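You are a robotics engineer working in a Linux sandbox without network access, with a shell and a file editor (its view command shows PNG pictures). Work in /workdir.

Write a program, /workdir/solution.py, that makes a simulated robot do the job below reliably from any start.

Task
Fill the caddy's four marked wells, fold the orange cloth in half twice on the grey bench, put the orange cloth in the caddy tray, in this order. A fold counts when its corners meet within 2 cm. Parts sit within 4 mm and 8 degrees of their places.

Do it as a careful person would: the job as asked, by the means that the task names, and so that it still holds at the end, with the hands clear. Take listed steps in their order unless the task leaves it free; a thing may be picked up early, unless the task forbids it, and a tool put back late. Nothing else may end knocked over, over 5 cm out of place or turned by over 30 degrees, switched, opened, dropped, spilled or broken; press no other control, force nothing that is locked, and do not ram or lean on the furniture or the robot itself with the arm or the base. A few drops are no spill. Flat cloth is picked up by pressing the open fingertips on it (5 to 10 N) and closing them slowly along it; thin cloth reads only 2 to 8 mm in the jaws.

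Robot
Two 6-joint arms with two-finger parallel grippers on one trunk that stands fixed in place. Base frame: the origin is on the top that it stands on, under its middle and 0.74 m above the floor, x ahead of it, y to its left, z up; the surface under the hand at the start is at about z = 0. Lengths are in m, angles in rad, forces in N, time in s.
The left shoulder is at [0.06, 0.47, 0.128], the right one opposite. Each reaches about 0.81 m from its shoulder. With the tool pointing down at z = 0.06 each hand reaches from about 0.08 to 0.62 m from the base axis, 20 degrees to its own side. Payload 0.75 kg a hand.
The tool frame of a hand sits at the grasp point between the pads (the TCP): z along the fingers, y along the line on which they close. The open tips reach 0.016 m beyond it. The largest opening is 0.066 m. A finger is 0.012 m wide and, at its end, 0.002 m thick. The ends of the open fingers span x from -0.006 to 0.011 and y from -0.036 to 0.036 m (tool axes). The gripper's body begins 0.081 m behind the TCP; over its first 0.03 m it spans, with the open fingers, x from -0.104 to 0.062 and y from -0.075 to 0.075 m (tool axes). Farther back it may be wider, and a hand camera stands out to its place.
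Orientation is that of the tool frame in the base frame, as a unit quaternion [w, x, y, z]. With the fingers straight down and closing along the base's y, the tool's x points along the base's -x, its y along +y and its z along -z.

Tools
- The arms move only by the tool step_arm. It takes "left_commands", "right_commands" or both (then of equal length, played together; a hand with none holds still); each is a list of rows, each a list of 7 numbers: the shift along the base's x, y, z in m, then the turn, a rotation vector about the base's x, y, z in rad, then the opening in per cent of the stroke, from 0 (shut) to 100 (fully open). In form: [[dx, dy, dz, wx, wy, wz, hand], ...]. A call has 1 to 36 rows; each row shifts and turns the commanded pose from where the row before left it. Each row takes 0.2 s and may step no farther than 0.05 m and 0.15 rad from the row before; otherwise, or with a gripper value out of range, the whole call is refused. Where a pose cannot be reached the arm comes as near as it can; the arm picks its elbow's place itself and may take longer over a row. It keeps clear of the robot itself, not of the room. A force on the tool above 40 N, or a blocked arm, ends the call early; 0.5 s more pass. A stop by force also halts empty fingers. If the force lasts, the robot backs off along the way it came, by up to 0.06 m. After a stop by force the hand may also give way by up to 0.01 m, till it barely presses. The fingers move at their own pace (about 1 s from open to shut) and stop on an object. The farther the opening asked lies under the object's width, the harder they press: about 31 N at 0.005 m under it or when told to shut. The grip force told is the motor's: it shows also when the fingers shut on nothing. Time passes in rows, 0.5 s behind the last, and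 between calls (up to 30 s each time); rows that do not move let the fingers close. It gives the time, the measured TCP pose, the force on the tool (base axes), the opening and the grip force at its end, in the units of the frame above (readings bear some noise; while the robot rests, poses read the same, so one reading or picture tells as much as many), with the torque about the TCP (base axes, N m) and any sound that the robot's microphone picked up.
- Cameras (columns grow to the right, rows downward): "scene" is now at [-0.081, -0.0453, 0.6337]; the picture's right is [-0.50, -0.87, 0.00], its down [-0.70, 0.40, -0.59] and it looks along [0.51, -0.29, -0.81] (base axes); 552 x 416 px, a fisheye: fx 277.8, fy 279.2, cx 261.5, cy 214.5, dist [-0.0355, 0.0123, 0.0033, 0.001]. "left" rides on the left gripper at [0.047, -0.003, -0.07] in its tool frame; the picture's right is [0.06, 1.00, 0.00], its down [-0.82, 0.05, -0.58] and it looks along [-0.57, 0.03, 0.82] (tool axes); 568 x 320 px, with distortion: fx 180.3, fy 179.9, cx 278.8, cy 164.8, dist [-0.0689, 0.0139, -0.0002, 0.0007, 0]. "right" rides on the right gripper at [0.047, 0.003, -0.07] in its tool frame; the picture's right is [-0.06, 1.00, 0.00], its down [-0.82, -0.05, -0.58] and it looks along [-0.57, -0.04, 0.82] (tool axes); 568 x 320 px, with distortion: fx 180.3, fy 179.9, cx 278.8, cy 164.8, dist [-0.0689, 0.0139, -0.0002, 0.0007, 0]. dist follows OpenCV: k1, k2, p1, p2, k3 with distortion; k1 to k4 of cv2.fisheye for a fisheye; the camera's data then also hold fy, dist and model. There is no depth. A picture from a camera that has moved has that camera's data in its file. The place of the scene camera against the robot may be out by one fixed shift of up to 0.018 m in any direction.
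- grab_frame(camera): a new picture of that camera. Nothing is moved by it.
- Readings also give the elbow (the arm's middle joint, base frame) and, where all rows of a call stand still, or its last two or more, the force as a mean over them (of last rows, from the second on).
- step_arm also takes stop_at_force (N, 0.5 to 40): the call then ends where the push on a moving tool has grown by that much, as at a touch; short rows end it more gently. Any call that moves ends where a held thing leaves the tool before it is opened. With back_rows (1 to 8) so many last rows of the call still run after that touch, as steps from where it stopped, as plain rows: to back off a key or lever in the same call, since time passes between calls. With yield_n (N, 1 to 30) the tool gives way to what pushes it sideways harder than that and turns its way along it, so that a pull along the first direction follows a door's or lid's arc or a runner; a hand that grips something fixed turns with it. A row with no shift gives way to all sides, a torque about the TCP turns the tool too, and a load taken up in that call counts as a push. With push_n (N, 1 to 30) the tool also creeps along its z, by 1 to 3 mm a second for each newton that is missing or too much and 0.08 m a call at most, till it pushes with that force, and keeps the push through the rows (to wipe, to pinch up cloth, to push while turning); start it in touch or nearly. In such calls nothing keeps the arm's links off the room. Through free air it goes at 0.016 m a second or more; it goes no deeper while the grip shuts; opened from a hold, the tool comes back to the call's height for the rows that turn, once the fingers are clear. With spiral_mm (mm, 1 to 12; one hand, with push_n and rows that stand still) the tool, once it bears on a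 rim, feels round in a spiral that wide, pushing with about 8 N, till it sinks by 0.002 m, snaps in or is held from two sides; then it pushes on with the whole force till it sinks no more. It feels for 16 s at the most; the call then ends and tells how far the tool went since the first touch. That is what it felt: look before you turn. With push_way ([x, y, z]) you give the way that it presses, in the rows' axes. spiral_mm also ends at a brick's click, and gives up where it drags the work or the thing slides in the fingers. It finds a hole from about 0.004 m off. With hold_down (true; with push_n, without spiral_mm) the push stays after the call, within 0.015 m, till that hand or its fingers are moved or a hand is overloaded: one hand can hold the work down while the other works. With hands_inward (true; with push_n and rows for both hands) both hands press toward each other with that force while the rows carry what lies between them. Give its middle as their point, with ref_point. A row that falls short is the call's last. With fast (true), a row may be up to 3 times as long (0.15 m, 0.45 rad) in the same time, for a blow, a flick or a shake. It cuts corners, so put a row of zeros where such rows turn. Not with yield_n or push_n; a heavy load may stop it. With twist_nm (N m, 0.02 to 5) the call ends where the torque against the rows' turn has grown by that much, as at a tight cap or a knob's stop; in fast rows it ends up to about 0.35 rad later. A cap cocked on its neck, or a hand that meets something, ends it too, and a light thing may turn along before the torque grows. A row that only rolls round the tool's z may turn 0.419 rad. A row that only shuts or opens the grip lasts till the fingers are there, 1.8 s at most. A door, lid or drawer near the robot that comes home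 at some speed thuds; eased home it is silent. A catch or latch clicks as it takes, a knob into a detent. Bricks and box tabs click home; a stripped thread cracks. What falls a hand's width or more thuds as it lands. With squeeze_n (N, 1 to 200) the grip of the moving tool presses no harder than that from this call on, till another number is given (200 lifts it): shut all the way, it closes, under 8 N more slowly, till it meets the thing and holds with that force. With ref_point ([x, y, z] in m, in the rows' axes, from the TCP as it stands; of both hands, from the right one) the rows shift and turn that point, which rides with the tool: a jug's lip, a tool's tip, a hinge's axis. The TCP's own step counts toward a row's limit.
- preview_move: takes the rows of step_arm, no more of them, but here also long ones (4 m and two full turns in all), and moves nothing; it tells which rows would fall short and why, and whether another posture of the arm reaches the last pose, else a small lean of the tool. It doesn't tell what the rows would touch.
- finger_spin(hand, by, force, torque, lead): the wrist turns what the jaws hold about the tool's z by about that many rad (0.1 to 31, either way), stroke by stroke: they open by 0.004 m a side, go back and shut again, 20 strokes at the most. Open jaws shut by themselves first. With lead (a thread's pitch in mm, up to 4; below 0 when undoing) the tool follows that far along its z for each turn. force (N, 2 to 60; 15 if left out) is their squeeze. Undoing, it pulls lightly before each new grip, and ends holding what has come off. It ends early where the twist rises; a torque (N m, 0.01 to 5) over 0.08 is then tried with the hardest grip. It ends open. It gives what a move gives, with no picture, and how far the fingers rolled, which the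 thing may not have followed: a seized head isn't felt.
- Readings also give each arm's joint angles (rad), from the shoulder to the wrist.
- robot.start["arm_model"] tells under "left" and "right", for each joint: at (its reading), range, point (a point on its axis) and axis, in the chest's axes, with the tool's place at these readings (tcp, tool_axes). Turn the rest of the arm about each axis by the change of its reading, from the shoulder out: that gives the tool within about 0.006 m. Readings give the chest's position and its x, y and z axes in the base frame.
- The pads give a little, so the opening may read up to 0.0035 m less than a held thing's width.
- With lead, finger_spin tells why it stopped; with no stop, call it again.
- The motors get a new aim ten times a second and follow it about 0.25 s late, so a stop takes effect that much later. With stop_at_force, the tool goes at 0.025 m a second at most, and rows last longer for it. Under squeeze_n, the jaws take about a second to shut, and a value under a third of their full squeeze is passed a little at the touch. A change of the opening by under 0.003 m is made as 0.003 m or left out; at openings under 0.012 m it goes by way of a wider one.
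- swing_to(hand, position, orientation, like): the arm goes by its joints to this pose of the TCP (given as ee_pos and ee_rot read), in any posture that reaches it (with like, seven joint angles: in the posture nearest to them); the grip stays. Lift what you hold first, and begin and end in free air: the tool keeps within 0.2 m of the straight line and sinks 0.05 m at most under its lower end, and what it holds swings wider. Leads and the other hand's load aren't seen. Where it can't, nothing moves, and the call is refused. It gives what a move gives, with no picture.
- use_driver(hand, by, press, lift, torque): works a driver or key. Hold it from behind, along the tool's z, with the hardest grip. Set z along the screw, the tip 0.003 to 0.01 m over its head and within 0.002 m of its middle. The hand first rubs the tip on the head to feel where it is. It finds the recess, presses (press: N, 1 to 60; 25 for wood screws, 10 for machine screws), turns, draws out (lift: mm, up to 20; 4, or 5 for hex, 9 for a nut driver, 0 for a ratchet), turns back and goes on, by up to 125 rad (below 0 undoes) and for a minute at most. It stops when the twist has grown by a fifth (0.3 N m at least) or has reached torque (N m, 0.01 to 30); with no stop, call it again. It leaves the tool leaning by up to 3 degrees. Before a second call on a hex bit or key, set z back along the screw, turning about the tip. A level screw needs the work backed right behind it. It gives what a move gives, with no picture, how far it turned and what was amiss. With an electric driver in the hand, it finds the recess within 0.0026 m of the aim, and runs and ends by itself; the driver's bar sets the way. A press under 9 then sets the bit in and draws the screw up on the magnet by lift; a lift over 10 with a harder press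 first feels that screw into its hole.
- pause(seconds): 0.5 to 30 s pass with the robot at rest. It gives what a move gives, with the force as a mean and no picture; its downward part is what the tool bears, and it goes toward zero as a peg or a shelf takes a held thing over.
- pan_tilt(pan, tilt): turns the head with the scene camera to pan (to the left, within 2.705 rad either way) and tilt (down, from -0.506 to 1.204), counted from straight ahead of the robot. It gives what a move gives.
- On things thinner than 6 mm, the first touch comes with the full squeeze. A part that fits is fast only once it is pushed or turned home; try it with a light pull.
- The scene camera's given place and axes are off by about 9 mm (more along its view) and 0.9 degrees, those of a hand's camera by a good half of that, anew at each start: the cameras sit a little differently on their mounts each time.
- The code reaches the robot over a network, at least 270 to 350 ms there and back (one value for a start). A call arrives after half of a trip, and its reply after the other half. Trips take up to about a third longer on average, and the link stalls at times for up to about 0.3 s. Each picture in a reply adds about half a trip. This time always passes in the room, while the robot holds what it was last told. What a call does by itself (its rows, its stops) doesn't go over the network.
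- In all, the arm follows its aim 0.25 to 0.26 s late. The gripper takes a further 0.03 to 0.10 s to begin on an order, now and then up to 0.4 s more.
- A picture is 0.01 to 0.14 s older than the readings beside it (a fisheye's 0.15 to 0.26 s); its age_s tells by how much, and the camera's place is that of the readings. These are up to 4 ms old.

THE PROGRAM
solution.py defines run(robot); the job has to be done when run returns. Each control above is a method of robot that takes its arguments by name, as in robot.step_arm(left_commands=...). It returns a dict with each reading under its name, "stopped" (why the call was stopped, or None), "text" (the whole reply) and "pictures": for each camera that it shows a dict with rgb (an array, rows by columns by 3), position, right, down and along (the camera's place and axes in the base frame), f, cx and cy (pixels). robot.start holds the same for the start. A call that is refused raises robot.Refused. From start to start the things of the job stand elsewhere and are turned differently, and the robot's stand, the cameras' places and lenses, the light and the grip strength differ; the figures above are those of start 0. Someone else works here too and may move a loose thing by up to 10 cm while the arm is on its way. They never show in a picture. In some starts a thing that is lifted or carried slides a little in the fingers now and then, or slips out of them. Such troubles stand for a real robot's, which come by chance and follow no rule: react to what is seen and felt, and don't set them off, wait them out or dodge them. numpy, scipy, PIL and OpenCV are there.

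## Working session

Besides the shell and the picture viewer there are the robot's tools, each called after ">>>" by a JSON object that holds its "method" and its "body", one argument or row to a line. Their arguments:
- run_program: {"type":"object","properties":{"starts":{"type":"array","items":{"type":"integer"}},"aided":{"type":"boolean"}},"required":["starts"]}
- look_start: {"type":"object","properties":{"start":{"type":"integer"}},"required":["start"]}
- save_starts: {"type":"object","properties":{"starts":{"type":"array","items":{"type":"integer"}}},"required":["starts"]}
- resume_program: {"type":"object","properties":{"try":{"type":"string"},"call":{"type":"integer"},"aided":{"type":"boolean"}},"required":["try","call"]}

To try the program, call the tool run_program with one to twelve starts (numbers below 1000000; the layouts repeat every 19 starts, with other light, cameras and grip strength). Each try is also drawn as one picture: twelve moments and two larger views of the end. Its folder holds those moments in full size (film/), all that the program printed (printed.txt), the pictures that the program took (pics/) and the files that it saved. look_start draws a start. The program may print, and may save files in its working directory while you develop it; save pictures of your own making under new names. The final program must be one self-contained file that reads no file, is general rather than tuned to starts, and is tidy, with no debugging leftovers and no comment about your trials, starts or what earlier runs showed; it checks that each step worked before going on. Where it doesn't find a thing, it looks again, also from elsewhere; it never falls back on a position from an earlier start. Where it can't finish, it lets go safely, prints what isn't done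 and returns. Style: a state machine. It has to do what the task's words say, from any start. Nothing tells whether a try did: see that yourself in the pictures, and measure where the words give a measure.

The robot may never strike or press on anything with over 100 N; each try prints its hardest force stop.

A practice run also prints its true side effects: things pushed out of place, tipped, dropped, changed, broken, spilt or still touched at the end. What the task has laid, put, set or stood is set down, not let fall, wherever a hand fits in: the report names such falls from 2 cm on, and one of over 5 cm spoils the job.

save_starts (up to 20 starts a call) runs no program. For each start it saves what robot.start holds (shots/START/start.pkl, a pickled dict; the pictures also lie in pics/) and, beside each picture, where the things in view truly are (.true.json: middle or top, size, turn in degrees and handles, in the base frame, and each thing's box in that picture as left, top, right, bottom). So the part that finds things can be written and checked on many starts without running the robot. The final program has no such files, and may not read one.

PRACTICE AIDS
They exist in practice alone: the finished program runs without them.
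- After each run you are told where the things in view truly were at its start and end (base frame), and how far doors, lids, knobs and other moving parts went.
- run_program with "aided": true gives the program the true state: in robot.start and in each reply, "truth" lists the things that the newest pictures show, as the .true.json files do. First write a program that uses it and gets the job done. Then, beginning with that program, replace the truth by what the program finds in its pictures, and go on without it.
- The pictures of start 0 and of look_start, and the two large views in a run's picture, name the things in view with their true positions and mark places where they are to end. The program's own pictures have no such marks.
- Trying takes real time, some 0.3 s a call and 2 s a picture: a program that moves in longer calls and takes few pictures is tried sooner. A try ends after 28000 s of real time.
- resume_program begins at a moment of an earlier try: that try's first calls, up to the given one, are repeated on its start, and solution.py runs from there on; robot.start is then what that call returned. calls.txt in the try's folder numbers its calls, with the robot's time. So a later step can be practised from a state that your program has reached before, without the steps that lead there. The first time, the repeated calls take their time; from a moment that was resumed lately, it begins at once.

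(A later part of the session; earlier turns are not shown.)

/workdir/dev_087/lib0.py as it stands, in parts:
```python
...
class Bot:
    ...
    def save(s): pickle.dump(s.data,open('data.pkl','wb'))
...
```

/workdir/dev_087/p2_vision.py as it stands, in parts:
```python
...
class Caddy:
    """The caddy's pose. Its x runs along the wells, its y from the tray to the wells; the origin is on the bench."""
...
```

>>> {"method": "run_program", "body": {
  "starts": [100,101,102,103,104,105,106,107,108,109],
  "aided": false
}}

```text
start 100: the program ran to its end; ended at 649 s after 352 calls; force stops 1, the hardest at 40 N; side effects: none; picture: runs/087_start100/film.png
truly, at the start (base frame, m): teal caddy middle [0.449, -0.206, 0.014], turned -92.0 degrees; small spray bottle middle [0.387, -0.008, 0.05], turned 25.0 degrees; lens brush middle [0.494, -0.052, 0.048], turned 148.0 degrees; swab tube middle [0.449, 0.084, 0.04], turned 126.0 degrees; air duster can middle [0.182, -0.18, 0.05], turned -43.0 degrees; orange cloth middle [0.29, 0.153, 0.018], its own corners [[0.251, 0.25, 0.025], [0.272, 0.165, 0.001], [0.245, 0.1, 0.018], [0.325, 0.252, 0.001]], 28% lying open; grey bench top [0.341, -0.025, 0.0], turned -90.0 degrees; caddy tray top [0.422, -0.205, 0.004], turned -92.0 degrees; black panel meter middle [0.246, -0.36, 0.021], turned -90.0 degrees; white panel meter middle [0.326, -0.36, 0.021], turned -90.0 degrees; grey panel meter middle [0.406, -0.36, 0.021], turned -90.0 degrees; blue pointer knob middle [0.237, -0.438, 0.01], turned -90.0 degrees; black pointer knob middle [0.298, -0.438, 0.01], turned -90.0 degrees; red mushroom head middle [0.364, -0.438, 0.013], turned -90.0 degrees; yellow patch lead middle [0.326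, 0.434, 0.003]; purple patch lead middle [0.238, 0.434, 0.003]
truly, at the end (base frame, m): teal caddy middle [0.449, -0.206, 0.014], turned -92.0 degrees; small spray bottle middle [0.551, -0.135, 0.054], turned -6.0 degrees; lens brush middle [0.548, -0.185, 0.052], turned 157.0 degrees; swab tube middle [0.548, -0.23, 0.044], turned 96.0 degrees; air duster can middle [0.545, -0.282, 0.054], turned -54.0 degrees; orange cloth middle [0.41, -0.219, 0.012], its own corners [[0.482, -0.17, 0.007], [0.447, -0.175, 0.025], [0.454, -0.168, 0.03], [0.479, -0.165, 0.005]], 24% lying open; grey bench top [0.341, -0.025, 0.0], turned -90.0 degrees; caddy tray top [0.422, -0.205, 0.004], turned -92.0 degrees; blue pointer knob middle [0.237, -0.438, 0.01], turned -90.0 degrees; black pointer knob middle [0.298, -0.438, 0.01], turned -90.0 degrees; purple network plug middle [0.217, 0.569, 0.007], turned 0.0 degrees; purple network plug middle [0.259, 0.569, 0.007], turned 0.0 degrees; purple patch lead middle [0.238, 0.434, 0.003]; black panel meter middle [0.246, -0.36, 0.021], turned -90.0 degrees; yellow network plug middle [0.305, 0.569, 0.007], turned 0.0 degrees; red mushroom head middle [0.364, -0.438, 0.013], turned -90.0 degrees
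All steps are carried out.
The folds were checked by the cloth's outline, which does not show how closely its corners meet.

start 101: the program ran to its end; ended at 671 s after 343 calls; force stops 0; side effects: none; picture: runs/087_start101/film.png
truly, at the start (base frame, m): teal caddy middle [0.351, -0.202, 0.014], turned -87.0 degrees; small spray bottle middle [0.246, 0.113, 0.05], turned -42.0 degrees; lens brush middle [0.192, -0.036, 0.048], turned 141.0 degrees; swab tube middle [0.257, 0.042, 0.04], turned 126.0 degrees; air duster can middle [0.351, -0.013, 0.05], turned -143.0 degrees; orange cloth middle [0.371, 0.163, 0.02], its own corners [[0.313, 0.24, 0.009], [0.35, 0.162, 0.001], [0.325, 0.119, 0.01], [0.447, 0.228, 0.001]], 27% lying open; grey bench top [0.341, -0.025, 0.0], turned -90.0 degrees; caddy tray top [0.323, -0.204, 0.004], turned -87.0 degrees; white panel meter middle [0.326, -0.36, 0.021], turned -90.0 degrees; grey panel meter middle [0.406, -0.36, 0.021], turned -90.0 degrees; black panel meter middle [0.246, -0.36, 0.021], turned -90.0 degrees; red mushroom head middle [0.364, -0.438, 0.013], turned -90.0 degrees; black pointer knob middle [0.298, -0.438, 0.01], turned -90.0 degrees; yellow stop collar middle [0.441, -0.443, 0.005], turned -90.0 degrees; blue pointer knob middle [0.237, -0.438, 0.01], turned -90.0 degrees; yellow patch lead middle [0.326, 0.434, 0.003]
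truly, at the end (base frame, m): teal caddy middle [0.351, -0.202, 0.014], turned -87.0 degrees; small spray bottle middle [0.446, -0.123, 0.054], turned -86.0 degrees; lens brush middle [0.448, -0.172, 0.052], turned 140.0 degrees; swab tube middle [0.45, -0.219, 0.044], turned 112.0 degrees; air duster can middle [0.452, -0.269, 0.054], turned -128.0 degrees; orange cloth middle [0.32, -0.205, 0.01], its own corners [[0.376, -0.146, 0.005], [0.392, -0.141, 0.005], [0.394, -0.137, 0.008], [0.365, -0.139, 0.01]], 27% lying open; grey bench top [0.341, -0.025, 0.0], turned -90.0 degrees; caddy tray top [0.323, -0.204, 0.004], turned -87.0 degrees; blue pointer knob middle [0.237, -0.438, 0.01], turned -90.0 degrees; black pointer knob middle [0.298, -0.438, 0.01], turned -90.0 degrees; black panel meter middle [0.246, -0.36, 0.021], turned -90.0 degrees; purple network plug middle [0.217, 0.569, 0.007], turned 0.0 degrees; purple patch lead middle [0.238, 0.434, 0.003]; purple network plug middle [0.259, 0.569, 0.007], turned 0.0 degrees; white panel meter middle [0.326, -0.36, 0.021], turned -90.0 degrees; red mushroom head middle [0.364, -0.438, 0.013], turned -90.0 degrees
All steps are carried out.
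The folds were checked by the cloth's outline, which does not show how closely its corners meet.

start 102: the program ran to its end; ended at 716 s after 380 calls; force stops 1, the hardest at 40 N; side effects: none; picture: runs/087_start102/film.png
truly, at the start (base frame, m): teal caddy middle [0.529, -0.148, 0.014], turned 85.0 degrees; small spray bottle middle [0.457, 0.096, 0.05], turned 63.0 degrees; lens brush middle [0.273, -0.11, 0.048], turned 42.0 degrees; swab tube middle [0.235, -0.026, 0.04], turned -132.0 degrees; air duster can middle [0.123, -0.139, 0.05], turned 26.0 degrees; orange cloth middle [0.307, 0.121, 0.019], its own corners [[0.244, 0.207, 0.03], [0.286, 0.12, 0.001], [0.255, 0.084, 0.006], [0.375, 0.183, 0.001]], 26% lying open; grey bench top [0.341, -0.025, 0.0], turned -90.0 degrees; caddy tray top [0.557, -0.15, 0.004], turned 85.0 degrees; white panel meter middle [0.326, -0.36, 0.021], turned -90.0 degrees; black panel meter middle [0.246, -0.36, 0.021], turned -90.0 degrees; grey panel meter middle [0.406, -0.36, 0.021], turned -90.0 degrees; red mushroom head middle [0.364, -0.438, 0.013], turned -90.0 degrees; black pointer knob middle [0.298, -0.438, 0.01], turned -90.0 degrees; blue pointer knob middle [0.237, -0.438, 0.01], turned -90.0 degrees; yellow patch lead middle [0.325, 0.434, 0.003]; yellow stop collar middle [0.441, -0.443, 0.005], turned -90.0 degrees
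truly, at the end (base frame, m): teal caddy middle [0.529, -0.148, 0.014], turned 85.0 degrees; small spray bottle middle [0.425, -0.211, 0.054], turned 26.0 degrees; lens brush middle [0.429, -0.163, 0.052], turned 46.0 degrees; swab tube middle [0.434, -0.117, 0.044], turned -122.0 degrees; air duster can middle [0.438, -0.066, 0.054], turned 7.0 degrees; orange cloth middle [0.54, -0.143, 0.01], its own corners [[0.596, -0.063, 0.008], [0.591, -0.073, 0.007], [0.591, -0.07, 0.005], [0.58, -0.071, 0.023]], 26% lying open; grey bench top [0.341, -0.025, 0.0], turned -90.0 degrees; caddy tray top [0.557, -0.15, 0.004], turned 85.0 degrees; blue pointer knob middle [0.237, -0.438, 0.01], turned -90.0 degrees; purple network plug middle [0.217, 0.57, 0.007], turned 0.0 degrees; black pointer knob middle [0.298, -0.438, 0.01], turned -90.0 degrees; purple network plug middle [0.259, 0.57, 0.007], turned 0.0 degrees; purple patch lead middle [0.237, 0.434, 0.003]; black panel meter middle [0.246, -0.36, 0.021], turned -90.0 degrees; yellow network plug middle [0.305, 0.57, 0.007], turned 0.0 degrees; red mushroom head middle [0.364, -0.438, 0.013], turned -90.0 degrees
All steps are carried out.
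The folds were checked by the cloth's outline, which does not show how closely its corners meet.

start 103: the program ran to its end; ended at 726 s after 369 calls; force stops 0; side effects: none; picture: runs/087_start103/film.png
truly, at the start (base frame, m): teal caddy middle [0.395, -0.206, 0.014], turned -97.0 degrees; small spray bottle middle [0.299, -0.041, 0.05], turned 88.0 degrees; lens brush middle [0.39, 0.0, 0.048], turned -51.0 degrees; swab tube middle [0.166, 0.062, 0.04], turned -85.0 degrees; air duster can middle [0.127, -0.084, 0.05], turned -85.0 degrees; orange cloth middle [0.338, 0.104, 0.019], its own corners [[0.278, 0.169, 0.011], [0.325, 0.106, 0.003], [0.297, 0.051, 0.008], [0.402, 0.195, 0.001]], 28% lying open; grey bench top [0.341, -0.025, 0.0], turned -90.0 degrees; caddy tray top [0.368, -0.203, 0.004], turned -97.0 degrees; white panel meter middle [0.326, -0.36, 0.021], turned -90.0 degrees; black panel meter middle [0.246, -0.36, 0.021], turned -90.0 degrees; grey panel meter middle [0.406, -0.36, 0.021], turned -90.0 degrees; black pointer knob middle [0.298, -0.438, 0.01], turned -90.0 degrees; red mushroom head middle [0.364, -0.438, 0.013], turned -90.0 degrees; blue pointer knob middle [0.237, -0.438, 0.01], turned -90.0 degrees; yellow stop collar middle [0.441, -0.443, 0.005], turned -90.0 degrees; yellow patch lead middle [0.325, 0.434, 0.003]
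truly, at the end (base frame, m): teal caddy middle [0.395, -0.206, 0.014], turned -97.0 degrees; small spray bottle middle [0.502, -0.145, 0.054], turned 41.0 degrees; lens brush middle [0.496, -0.194, 0.052], turned -120.0 degrees; swab tube middle [0.49, -0.239, 0.044], turned -116.0 degrees; air duster can middle [0.483, -0.291, 0.054], turned -116.0 degrees; orange cloth middle [0.349, -0.205, 0.01], its own corners [[0.438, -0.156, 0.016], [0.417, -0.146, 0.023], [0.411, -0.155, 0.005], [0.407, -0.158, 0.006]], 27% lying open; grey bench top [0.341, -0.025, 0.0], turned -90.0 degrees; caddy tray top [0.368, -0.203, 0.004], turned -97.0 degrees; blue pointer knob middle [0.237, -0.438, 0.01], turned -90.0 degrees; black pointer knob middle [0.298, -0.438, 0.01], turned -90.0 degrees; black panel meter middle [0.246, -0.36, 0.021], turned -90.0 degrees; purple network plug middle [0.217, 0.57, 0.007], turned 0.0 degrees; purple network plug middle [0.259, 0.57, 0.007], turned 0.0 degrees; purple patch lead middle [0.237, 0.434, 0.003]; red mushroom head middle [0.364, -0.438, 0.013], turned -90.0 degrees; white panel meter middle [0.326, -0.36, 0.021], turned -90.0 degrees
All steps are carried out.
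The folds were checked by the cloth's outline, which does not show how closely its corners meet.

start 104: the program ran to its end; ended at 763 s after 395 calls; force stops 0; side effects: none; picture: runs/087_start104/film.png
truly, at the start (base frame, m): teal caddy middle [0.327, -0.187, 0.014], turned -86.0 degrees; small spray bottle middle [0.492, -0.134, 0.05], turned 58.0 degrees; lens brush middle [0.098, -0.083, 0.048], turned -86.0 degrees; swab tube middle [0.178, 0.065, 0.04], turned 120.0 degrees; air duster can middle [0.498, -0.023, 0.05], turned -6.0 degrees; orange cloth middle [0.371, 0.208, 0.02], its own corners [[0.322, 0.284, 0.006], [0.36, 0.205, 0.001], [0.314, 0.182, 0.006], [0.446, 0.281, 0.001]], 24% lying open; grey bench top [0.341, -0.025, 0.0], turned -90.0 degrees; caddy tray top [0.299, -0.188, 0.004], turned -86.0 degrees; white panel meter middle [0.326, -0.36, 0.021], turned -90.0 degrees; black panel meter middle [0.246, -0.36, 0.021], turned -90.0 degrees; grey panel meter middle [0.406, -0.36, 0.021], turned -90.0 degrees; red mushroom head middle [0.364, -0.438, 0.013], turned -90.0 degrees; black pointer knob middle [0.298, -0.438, 0.01], turned -90.0 degrees; blue pointer knob middle [0.237, -0.438, 0.01], turned -90.0 degrees; yellow stop collar middle [0.441, -0.443, 0.005], turned -90.0 degrees; yellow patch lead middle [0.326, 0.434, 0.003]
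truly, at the end (base frame, m): teal caddy middle [0.327, -0.187, 0.014], turned -86.0 degrees; small spray bottle middle [0.421, -0.105, 0.054], turned 49.0 degrees; lens brush middle [0.422, -0.156, 0.052], turned -95.0 degrees; swab tube middle [0.427, -0.199, 0.044], turned 103.0 degrees; air duster can middle [0.43, -0.252, 0.054], turned -70.0 degrees; orange cloth middle [0.298, -0.206, 0.01], its own corners [[0.346, -0.126, 0.016], [0.35, -0.13, 0.006], [0.35, -0.132, 0.005], [0.325, -0.124, 0.019]], 25% lying open; grey bench top [0.341, -0.025, 0.0], turned -90.0 degrees; caddy tray top [0.299, -0.188, 0.004], turned -86.0 degrees; blue pointer knob middle [0.237, -0.438, 0.01], turned -90.0 degrees; black pointer knob middle [0.298, -0.438, 0.01], turned -90.0 degrees; black panel meter middle [0.246, -0.36, 0.021], turned -90.0 degrees; purple network plug middle [0.217, 0.569, 0.007], turned 0.0 degrees; purple patch lead middle [0.238, 0.434, 0.003]; purple network plug middle [0.259, 0.569, 0.007], turned 0.0 degrees; red mushroom head middle [0.364, -0.438, 0.013], turned -90.0 degrees; white panel meter middle [0.326, -0.36, 0.021], turned -90.0 degrees
All steps are carried out.
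The folds were checked by the cloth's outline, which does not show how closely its corners meet.

start 105: the program ran to its end; ended at 830 s after 452 calls; force stops 0; side effects: none; picture: runs/087_start105/film.png
truly, at the start (base frame, m): teal caddy middle [0.432, -0.151, 0.014], turned 77.0 degrees; small spray bottle middle [0.457, 0.091, 0.05], turned 85.0 degrees; lens brush middle [0.229, -0.024, 0.048], turned 118.0 degrees; swab tube middle [0.326, 0.013, 0.04], turned 76.0 degrees; air duster can middle [0.193, 0.044, 0.05], turned -169.0 degrees; orange cloth middle [0.395, 0.181, 0.017], its own corners [[0.3, 0.232, 0.005], [0.365, 0.179, 0.001], [0.414, 0.127, 0.039], [0.45, 0.285, 0.001]], 33% lying open; grey bench top [0.341, -0.025, 0.0], turned -90.0 degrees; caddy tray top [0.459, -0.157, 0.004], turned 77.0 degrees; white panel meter middle [0.326, -0.36, 0.021], turned -90.0 degrees; grey panel meter middle [0.406, -0.36, 0.021], turned -90.0 degrees; black panel meter middle [0.246, -0.36, 0.021], turned -90.0 degrees; red mushroom head middle [0.364, -0.438, 0.013], turned -90.0 degrees; yellow patch lead middle [0.326, 0.434, 0.003]; black pointer knob middle [0.298, -0.438, 0.01], turned -90.0 degrees; purple patch lead middle [0.238, 0.434, 0.003]; blue pointer knob middle [0.237, -0.438, 0.01], turned -90.0 degrees
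truly, at the end (base frame, m): teal caddy middle [0.433, -0.151, 0.014], turned 77.0 degrees; small spray bottle middle [0.32, -0.2, 0.054], turned 77.0 degrees; lens brush middle [0.331, -0.152, 0.052], turned 109.0 degrees; swab tube middle [0.34, -0.107, 0.044], turned 122.0 degrees; air duster can middle [0.355, -0.056, 0.054], turned 176.0 degrees; orange cloth middle [0.442, -0.154, 0.012], its own corners [[0.511, -0.096, 0.026], [0.487, -0.112, 0.025], [0.504, -0.085, 0.007], [0.494, -0.098, 0.007]], 24% lying open; grey bench top [0.341, -0.025, 0.0], turned -90.0 degrees; caddy tray top [0.459, -0.157, 0.004], turned 77.0 degrees; blue pointer knob middle [0.237, -0.438, 0.01], turned -90.0 degrees; black pointer knob middle [0.298, -0.438, 0.01], turned -90.0 degrees; purple network plug middle [0.217, 0.569, 0.007], turned 0.0 degrees; purple network plug middle [0.259, 0.569, 0.007], turned 0.0 degrees; black panel meter middle [0.246, -0.36, 0.021], turned -90.0 degrees; purple patch lead middle [0.238, 0.434, 0.003]; yellow network plug middle [0.305, 0.569, 0.007], turned 0.0 degrees; red mushroom head middle [0.364, -0.438, 0.013], turned -90.0 degrees
All steps are carried out.
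The folds were checked by the cloth's outline, which does not show how closely its corners meet.

start 106: the program ran to its end; ended at 998 s after 506 calls; force stops 1, the hardest at 40 N; side effects: none; picture: runs/087_start106/film.png
truly, at the start (base frame, m): teal caddy middle [0.283, -0.191, 0.014], turned -82.0 degrees; small spray bottle middle [0.184, 0.095, 0.05], turned -57.0 degrees; lens brush middle [0.475, 0.086, 0.048], turned -14.0 degrees; swab tube middle [0.483, -0.113, 0.04], turned -50.0 degrees; air duster can middle [0.363, -0.024, 0.05], turned -63.0 degrees; orange cloth middle [0.363, 0.191, 0.02], its own corners [[0.298, 0.259, 0.015], [0.345, 0.192, 0.001], [0.309, 0.155, 0.001], [0.442, 0.245, 0.001]], 24% lying open; grey bench top [0.341, -0.025, 0.0], turned -90.0 degrees; caddy tray top [0.256, -0.195, 0.004], turned -82.0 degrees; white panel meter middle [0.326, -0.36, 0.021], turned -90.0 degrees; grey panel meter middle [0.406, -0.36, 0.021], turned -90.0 degrees; black panel meter middle [0.246, -0.36, 0.021], turned -90.0 degrees; red mushroom head middle [0.364, -0.438, 0.013], turned -90.0 degrees; yellow patch lead middle [0.325, 0.434, 0.003]; black pointer knob middle [0.298, -0.438, 0.01], turned -90.0 degrees; blue pointer knob middle [0.237, -0.438, 0.01], turned -90.0 degrees; purple patch lead middle [0.237, 0.434, 0.003]
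truly, at the end (base frame, m): teal caddy middle [0.283, -0.191, 0.014], turned -82.0 degrees; small spray bottle middle [0.371, -0.104, 0.054], turned -95.0 degrees; lens brush middle [0.378, -0.153, 0.052], turned -33.0 degrees; swab tube middle [0.384, -0.197, 0.044], turned -49.0 degrees; air duster can middle [0.391, -0.249, 0.054], turned -73.0 degrees; orange cloth middle [0.252, -0.192, 0.009], its own corners [[0.316, -0.111, 0.006], [0.311, -0.134, 0.015], [0.282, -0.107, 0.011], [0.287, -0.109, 0.014]], 27% lying open; grey bench top [0.341, -0.025, 0.0], turned -90.0 degrees; caddy tray top [0.256, -0.195, 0.004], turned -82.0 degrees; blue pointer knob middle [0.237, -0.438, 0.01], turned -90.0 degrees; black pointer knob middle [0.298, -0.438, 0.01], turned -90.0 degrees; black panel meter middle [0.246, -0.36, 0.021], turned -90.0 degrees; purple network plug middle [0.217, 0.57, 0.007], turned 0.0 degrees; purple patch lead middle [0.237, 0.434, 0.003]; purple network plug middle [0.259, 0.57, 0.007], turned 0.0 degrees; red mushroom head middle [0.364, -0.438, 0.013], turned -90.0 degrees; white panel meter middle [0.326, -0.36, 0.021], turned -90.0 degrees
All steps are carried out.
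The folds were checked by the cloth's outline, which does not show how closely its corners meet.

start 107: the program ran to its end; ended at 934 s after 481 calls; force stops 0; side effects: none; picture: runs/087_start107/film.png
truly, at the start (base frame, m): teal caddy middle [0.333, -0.15, 0.014], turned -88.0 degrees; small spray bottle middle [0.425, 0.029, 0.05], turned 118.0 degrees; lens brush middle [0.367, 0.043, 0.048], turned 144.0 degrees; swab tube middle [0.267, 0.152, 0.04], turned 179.0 degrees; air duster can middle [0.295, 0.083, 0.05], turned 105.0 degrees; orange cloth middle [0.363, 0.211, 0.019], its own corners [[0.293, 0.271, 0.013], [0.349, 0.213, 0.001], [0.311, 0.169, 0.011], [0.437, 0.275, 0.003]], 24% lying open; grey bench top [0.341, 0.025, 0.0], turned -90.0 degrees; caddy tray top [0.305, -0.151, 0.004], turned -88.0 degrees; white panel meter middle [0.326, -0.31, 0.021], turned -90.0 degrees; grey panel meter middle [0.406, -0.31, 0.021], turned -90.0 degrees; black panel meter middle [0.246, -0.31, 0.021], turned -90.0 degrees; red mushroom head middle [0.364, -0.388, 0.013], turned -90.0 degrees; black pointer knob middle [0.298, -0.388, 0.01], turned -90.0 degrees; blue pointer knob middle [0.237, -0.388, 0.01], turned -90.0 degrees; yellow stop collar middle [0.441, -0.393, 0.005], turned -90.0 degrees; yellow patch lead middle [0.326, 0.484, 0.003]
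truly, at the end (base frame, m): teal caddy middle [0.333, -0.15, 0.014], turned -88.0 degrees; small spray bottle middle [0.429, -0.073, 0.054], turned 53.0 degrees; lens brush middle [0.431, -0.122, 0.052], turned 116.0 degrees; swab tube middle [0.432, -0.168, 0.044], turned 138.0 degrees; air duster can middle [0.434, -0.219, 0.054], turned 107.0 degrees; orange cloth middle [0.294, -0.154, 0.012], its own corners [[0.336, -0.078, 0.008], [0.365, -0.11, 0.016], [0.348, -0.076, 0.005], [0.338, -0.081, 0.016]], 26% lying open; grey bench top [0.341, 0.025, 0.0], turned -90.0 degrees; caddy tray top [0.305, -0.151, 0.004], turned -88.0 degrees; purple patch lead middle [0.238, 0.484, 0.003]; blue pointer knob middle [0.237, -0.388, 0.01], turned -90.0 degrees; black pointer knob middle [0.298, -0.388, 0.01], turned -90.0 degrees; yellow patch lead middle [0.326, 0.484, 0.003]; red mushroom head middle [0.364, -0.388, 0.013], turned -90.0 degrees; purple network plug middle [0.217, 0.619, 0.007], turned 0.0 degrees; purple network plug middle [0.259, 0.619, 0.007], turned 0.0 degrees; black panel meter middle [0.246, -0.31, 0.021], turned -90.0 degrees
All steps are carried out.
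The folds were checked by the cloth's outline, which does not show how closely its corners meet.

start 108: the program ran to its end; ended at 699 s after 367 calls; force stops 1, the hardest at 40 N; side effects: none; picture: runs/087_start108/film.png
truly, at the start (base frame, m): teal caddy middle [0.327, -0.2, 0.014], turned -80.0 degrees; small spray bottle middle [0.532, -0.025, 0.05], turned 106.0 degrees; lens brush middle [0.347, -0.007, 0.048], turned 149.0 degrees; swab tube middle [0.129, 0.016, 0.04], turned 85.0 degrees; air duster can middle [0.246, 0.084, 0.05], turned -63.0 degrees; orange cloth middle [0.363, 0.21, 0.019], its own corners [[0.277, 0.269, 0.035], [0.343, 0.215, 0.001], [0.331, 0.155, 0.029], [0.383, 0.319, 0.001]], 29% lying open; grey bench top [0.341, -0.025, 0.0], turned -90.0 degrees; caddy tray top [0.3, -0.205, 0.004], turned -80.0 degrees; grey panel meter middle [0.406, -0.36, 0.021], turned -90.0 degrees; white panel meter middle [0.326, -0.36, 0.021], turned -90.0 degrees; black panel meter middle [0.246, -0.36, 0.021], turned -90.0 degrees; red mushroom head middle [0.364, -0.438, 0.013], turned -90.0 degrees; black pointer knob middle [0.298, -0.438, 0.01], turned -90.0 degrees; yellow stop collar middle [0.441, -0.443, 0.005], turned -90.0 degrees; blue pointer knob middle [0.237, -0.438, 0.01], turned -90.0 degrees; yellow patch lead middle [0.326, 0.434, 0.003]
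truly, at the end (base frame, m): teal caddy middle [0.327, -0.2, 0.014], turned -80.0 degrees; small spray bottle middle [0.409, -0.109, 0.054], turned 76.0 degrees; lens brush middle [0.419, -0.157, 0.052], turned 177.0 degrees; swab tube middle [0.428, -0.201, 0.044], turned 73.0 degrees; air duster can middle [0.437, -0.253, 0.054], turned -59.0 degrees; orange cloth middle [0.295, -0.221, 0.011], its own corners [[0.353, -0.182, 0.006], [0.343, -0.151, 0.005], [0.343, -0.152, 0.03], [0.336, -0.137, 0.009]], 25% lying open; grey bench top [0.341, -0.025, 0.0], turned -90.0 degrees; caddy tray top [0.3, -0.205, 0.004], turned -80.0 degrees; blue pointer knob middle [0.237, -0.438, 0.01], turned -90.0 degrees; black pointer knob middle [0.298, -0.438, 0.01], turned -90.0 degrees; black panel meter middle [0.246, -0.36, 0.021], turned -90.0 degrees; purple network plug middle [0.217, 0.569, 0.007], turned 0.0 degrees; purple patch lead middle [0.238, 0.434, 0.003]; purple network plug middle [0.259, 0.569, 0.007], turned 0.0 degrees; red mushroom head middle [0.364, -0.438, 0.013], turned -90.0 degrees; white panel meter middle [0.326, -0.36, 0.021], turned -90.0 degrees
All steps are carried out.
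The folds were checked by the cloth's outline, which does not show how closely its corners meet.

start 109: the program ran to its end; ended at 1003 s after 521 calls; force stops 0; side effects: none; picture: runs/087_start109/film.png
truly, at the start (base frame, m): teal caddy middle [0.295, -0.151, 0.014], turned -90.0 degrees; small spray bottle middle [0.337, 0.062, 0.05], turned -97.0 degrees; lens brush middle [0.397, 0.099, 0.048], turned -120.0 degrees; swab tube middle [0.52, -0.001, 0.04], turned 117.0 degrees; air duster can middle [0.23, 0.008, 0.05], turned 141.0 degrees; orange cloth middle [0.381, 0.261, 0.02], its own corners [[0.3, 0.298, 0.019], [0.354, 0.262, 0.003], [0.353, 0.197, 0.015], [0.416, 0.362, 0.001]], 28% lying open; grey bench top [0.341, 0.025, 0.0], turned -90.0 degrees; caddy tray top [0.267, -0.151, 0.004], turned -90.0 degrees; white panel meter middle [0.326, -0.31, 0.021], turned -90.0 degrees; grey panel meter middle [0.406, -0.31, 0.021], turned -90.0 degrees; black panel meter middle [0.246, -0.31, 0.021], turned -90.0 degrees; red mushroom head middle [0.364, -0.388, 0.013], turned -90.0 degrees; black pointer knob middle [0.298, -0.388, 0.01], turned -90.0 degrees; blue pointer knob middle [0.237, -0.388, 0.01], turned -90.0 degrees; yellow patch lead middle [0.326, 0.484, 0.003]; yellow stop collar middle [0.441, -0.393, 0.005], turned -90.0 degrees
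truly, at the end (base frame, m): teal caddy middle [0.295, -0.151, 0.014], turned -90.0 degrees; small spray bottle middle [0.394, -0.077, 0.054], turned -120.0 degrees; lens brush middle [0.392, -0.126, 0.052], turned -95.0 degrees; swab tube middle [0.393, -0.171, 0.044], turned 58.0 degrees; air duster can middle [0.393, -0.223, 0.054], turned 140.0 degrees; orange cloth middle [0.26, -0.15, 0.012], its own corners [[0.327, -0.109, 0.011], [0.307, -0.104, 0.01], [0.3, -0.073, 0.005], [0.324, -0.116, 0.018]], 23% lying open; grey bench top [0.341, 0.025, 0.0], turned -90.0 degrees; caddy tray top [0.267, -0.151, 0.004], turned -90.0 degrees; purple patch lead middle [0.238, 0.484, 0.003]; blue pointer knob middle [0.237, -0.388, 0.01], turned -90.0 degrees; black pointer knob middle [0.298, -0.388, 0.01], turned -90.0 degrees; purple network plug middle [0.217, 0.619, 0.007], turned 0.0 degrees; yellow patch lead middle [0.326, 0.484, 0.003]; red mushroom head middle [0.364, -0.388, 0.013], turned -90.0 degrees; purple network plug middle [0.259, 0.619, 0.007], turned 0.0 degrees; black panel meter middle [0.246, -0.31, 0.021], turned -90.0 degrees
All steps are carried out.
The folds were checked by the cloth's outline, which does not show how closely its corners meet.
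```

```bash
cd /workdir; cat > tmp/end87.py <<'E'
import numpy as np
C={100:[[0.482,-0.17,0.007],[0.447,-0.175,0.025],[0.454,-0.168,0.03],[0.479,-0.165,0.005]],
101:[[0.376,-0.146,0.005],[0.392,-0.141,0.005],[0.394,-0.137,0.008],[0.365,-0.139,0.01]],
102:[[0.596,-0.063,0.008],[0.591,-0.073,0.007],[0.591,-0.07,0.005],[0.58,-0.071,0.023]],
103:[[0.438,-0.156,0.016],[0.417,-0.146,0.023],[0.411,-0.155,0.005],[0.407,-0.158,0.006]],
104:[[0.346,-0.126,0.016],[0.35,-0.13,0.006],[0.35,-0.132,0.005],[0.325,-0.124,0.019]],
105:[[0.511,-0.096,0.026],[0.487,-0.112,0.025],[0.504,-0.085,0.007],[0.494,-0.098,0.007]],
106:[[0.316,-0.111,0.006],[0.311,-0.134,0.015],[0.282,-0.107,0.011],[0.287,-0.109,0.014]],
107:[[0.336,-0.078,0.008],[0.365,-0.11,0.016],[0.348,-0.076,0.005],[0.338,-0.081,0.016]],
108:[[0.353,-0.182,0.006],[0.343,-0.151,0.005],[0.343,-0.152,0.03],[0.336,-0.137,0.009]],
109:[[0.327,-0.109,0.011],[0.307,-0.104,0.01],[0.3,-0.073,0.005],[0.324,-0.116,0.018]]}
for s,c in C.items():
    c=np.array(c)*1000; d=np.linalg.norm(c[:,None]-c,axis=2); e=np.linalg.norm(c[:,None,:2]-c[:,:2],axis=2)
    print(s,'max3D %.0f maxXY %.0f frommean %.0f'%(d.max(),e.max(),np.linalg.norm(c-c.mean(0),axis=1).max()),'sides',[round(d[i,(i+1)%4]) for i in range(4)])
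E
python tmp/end87.py; for s in 100 102 106 108; do grep -niE "stop|force" runs/087_start$s/calls.txt | grep -viE "stop_at_force" | head -3 | cut -c1-250; done; ls runs/087_start100; cmp solution.py final_087.py
```

```text
100 max3D 40 maxXY 35 frommean 21 sides [40, 11, 35, 6]
101 max3D 29 maxXY 29 frommean 17 sides [17, 5, 29, 14]
102 max3D 23 maxXY 18 frommean 16 sides [11, 4, 21, 23]
103 max3D 33 maxXY 31 frommean 20 sides [24, 21, 5, 33]
104 max3D 30 maxXY 26 frommean 20 sides [11, 2, 30, 21]
105 max3D 37 maxXY 32 frommean 21 sides [29, 37, 16, 26]
106 max3D 40 maxXY 40 frommean 23 sides [25, 40, 6, 30]
107 max3D 44 maxXY 43 frommean 30 sides [44, 40, 16, 9]
108 max3D 48 maxXY 48 frommean 29 sides [33, 25, 27, 48]
109 max3D 51 maxXY 49 frommean 32 sides [21, 32, 51, 10]
calls.txt
film
film.png
pics
printed.txt
solution.py
```

View /workdir/runs/087_start102/film.png

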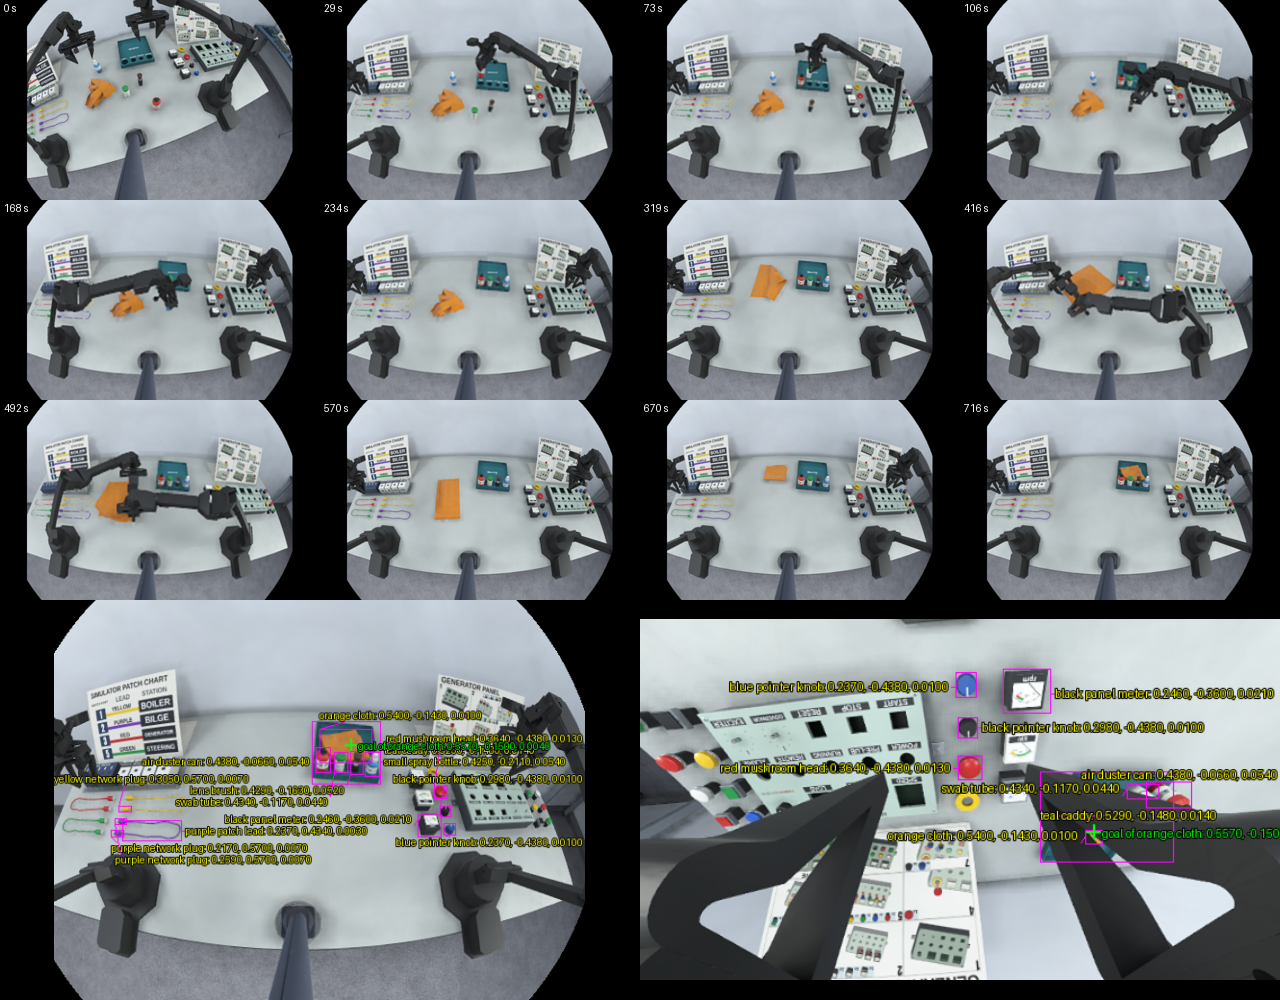

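```bash
cd /workdir; head -5 runs/087_start100/calls.txt | cut -c1-250; grep -ciE "left the tool|thud" runs/087_start*/calls.txt; for s in 100 102 106 108; do echo -- $s; grep -niE "stopped|40 N|blocked" runs/087_start$s/calls.txt | head -4 | cut -c1-260; done; ls runs/087_start100/film | tail -4
python - <<'E'
import numpy as np, solution as S, glob
from PIL import Image, ImageDraw
D={100:((.449,-.206,-92),[(.551,-.135),(.548,-.185),(.548,-.23),(.545,-.282)]),101:((.351,-.202,-87),[(.446,-.123),(.448,-.172),(.45,-.219),(.452,-.269)]),
102:((.529,-.148,85),[(.425,-.211),(.429,-.163),(.434,-.117),(.438,-.066)]),103:((.395,-.206,-97),[(.502,-.145),(.496,-.194),(.49,-.239),(.483,-.291)]),
104:((.327,-.187,-86),[(.421,-.105),(.422,-.156),(.427,-.199),(.43,-.252)]),105:((.433,-.151,77),[(.32,-.2),(.331,-.152),(.34,-.107),(.355,-.056)]),
106:((.283,-.191,-82),[(.371,-.104),(.378,-.153),(.384,-.197),(.391,-.249)]),107:((.333,-.15,-88),[(.429,-.073),(.431,-.122),(.432,-.168),(.434,-.219)]),
108:((.327,-.2,-80),[(.409,-.109),(.419,-.157),(.428,-.201),(.437,-.253)]),109:((.295,-.151,-90),[(.394,-.077),(.392,-.126),(.393,-.171),(.393,-.223)])}
W=np.array(S.Caddy.WELLS)[:,:2]; print(W)
for s,((x,y,a),P) in D.items():
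    a=np.radians(a); R=np.array([[np.cos(a),-np.sin(a)],[np.sin(a),np.cos(a)]])
    print(s,(1000*np.linalg.norm((np.array(P)-[x,y])@R-W,axis=1)).round(1))
sheet=Image.new('RGB',(5*380,2*380))
for i,s in enumerate(D):
    f=sorted(glob.glob(f'runs/087_start{s}/pics/*right*.png'))[-1]; im=Image.open(f).convert('RGB').crop((124,0,444,320)).resize((380,380)); ImageDraw.Draw(im).text((4,4),str(s),fill='yellow'); sheet.paste(im,(i%5*380,i//5*380))
sheet.save('tmp/ends87.png')
E
```

```text
1 4.0 s step_arm
2 5.6 s pan_tilt
3 5.8 s grab_frame
4 10.8 s step_arm
5 11.1 s grab_frame
runs/087_start100/calls.txt:0
runs/087_start101/calls.txt:0
runs/087_start102/calls.txt:0
runs/087_start103/calls.txt:0
runs/087_start104/calls.txt:0
runs/087_start105/calls.txt:0
runs/087_start106/calls.txt:0
runs/087_start107/calls.txt:0
runs/087_start108/calls.txt:0
runs/087_start109/calls.txt:0
-- 100
-- 102
-- 106
-- 108
08_465s.png
09_517s.png
10_609s.png
11_649s.png
[[-0.0742  0.0984]
 [-0.0252  0.0984]
 [ 0.0209  0.0984]
 [ 0.0731  0.0984]]
100 [1.1 0.8 1.4 0.5]
101 [0.7 0.3 1.3 1.4]
102 [2.4 1.5 2.  0.9]
103 [0.7 1.1 0.3 0.9]
104 [1.5 1.7 2.  1.1]
105 [1.2 1.5 2.4 2.2]
106 [0.9 1.2 1.2 0.8]
107 [0.6 0.8 0.6 0.6]
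108 [2.2 1.2 2.5 1.9]
109 [0.6 1.4 1.  1.2]
```

View /workdir/tmp/ends87.png

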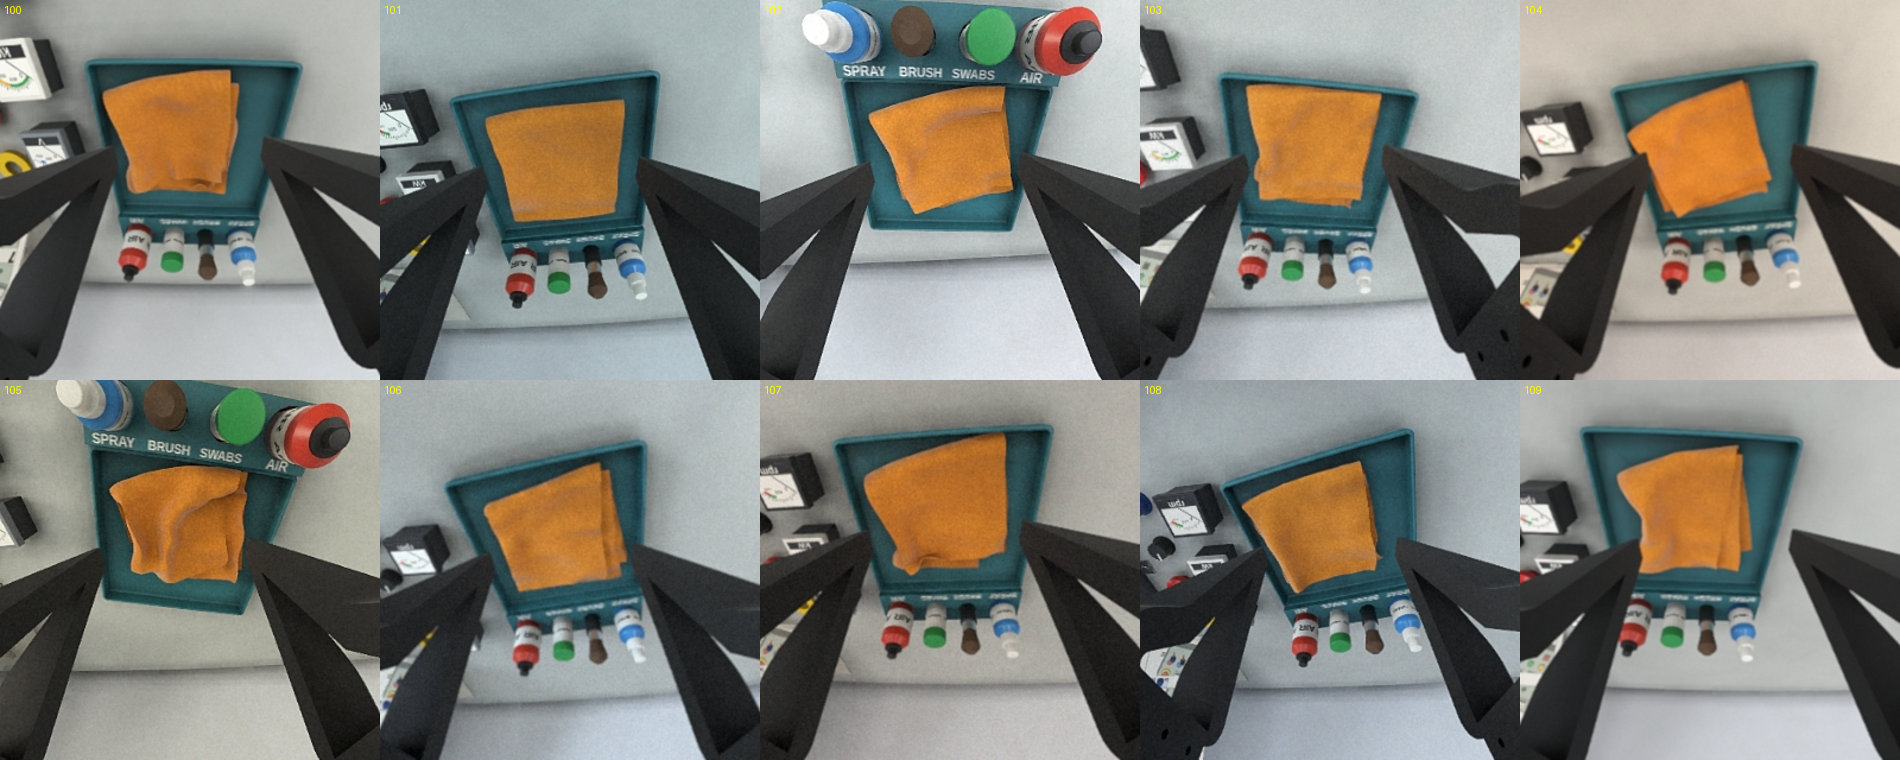

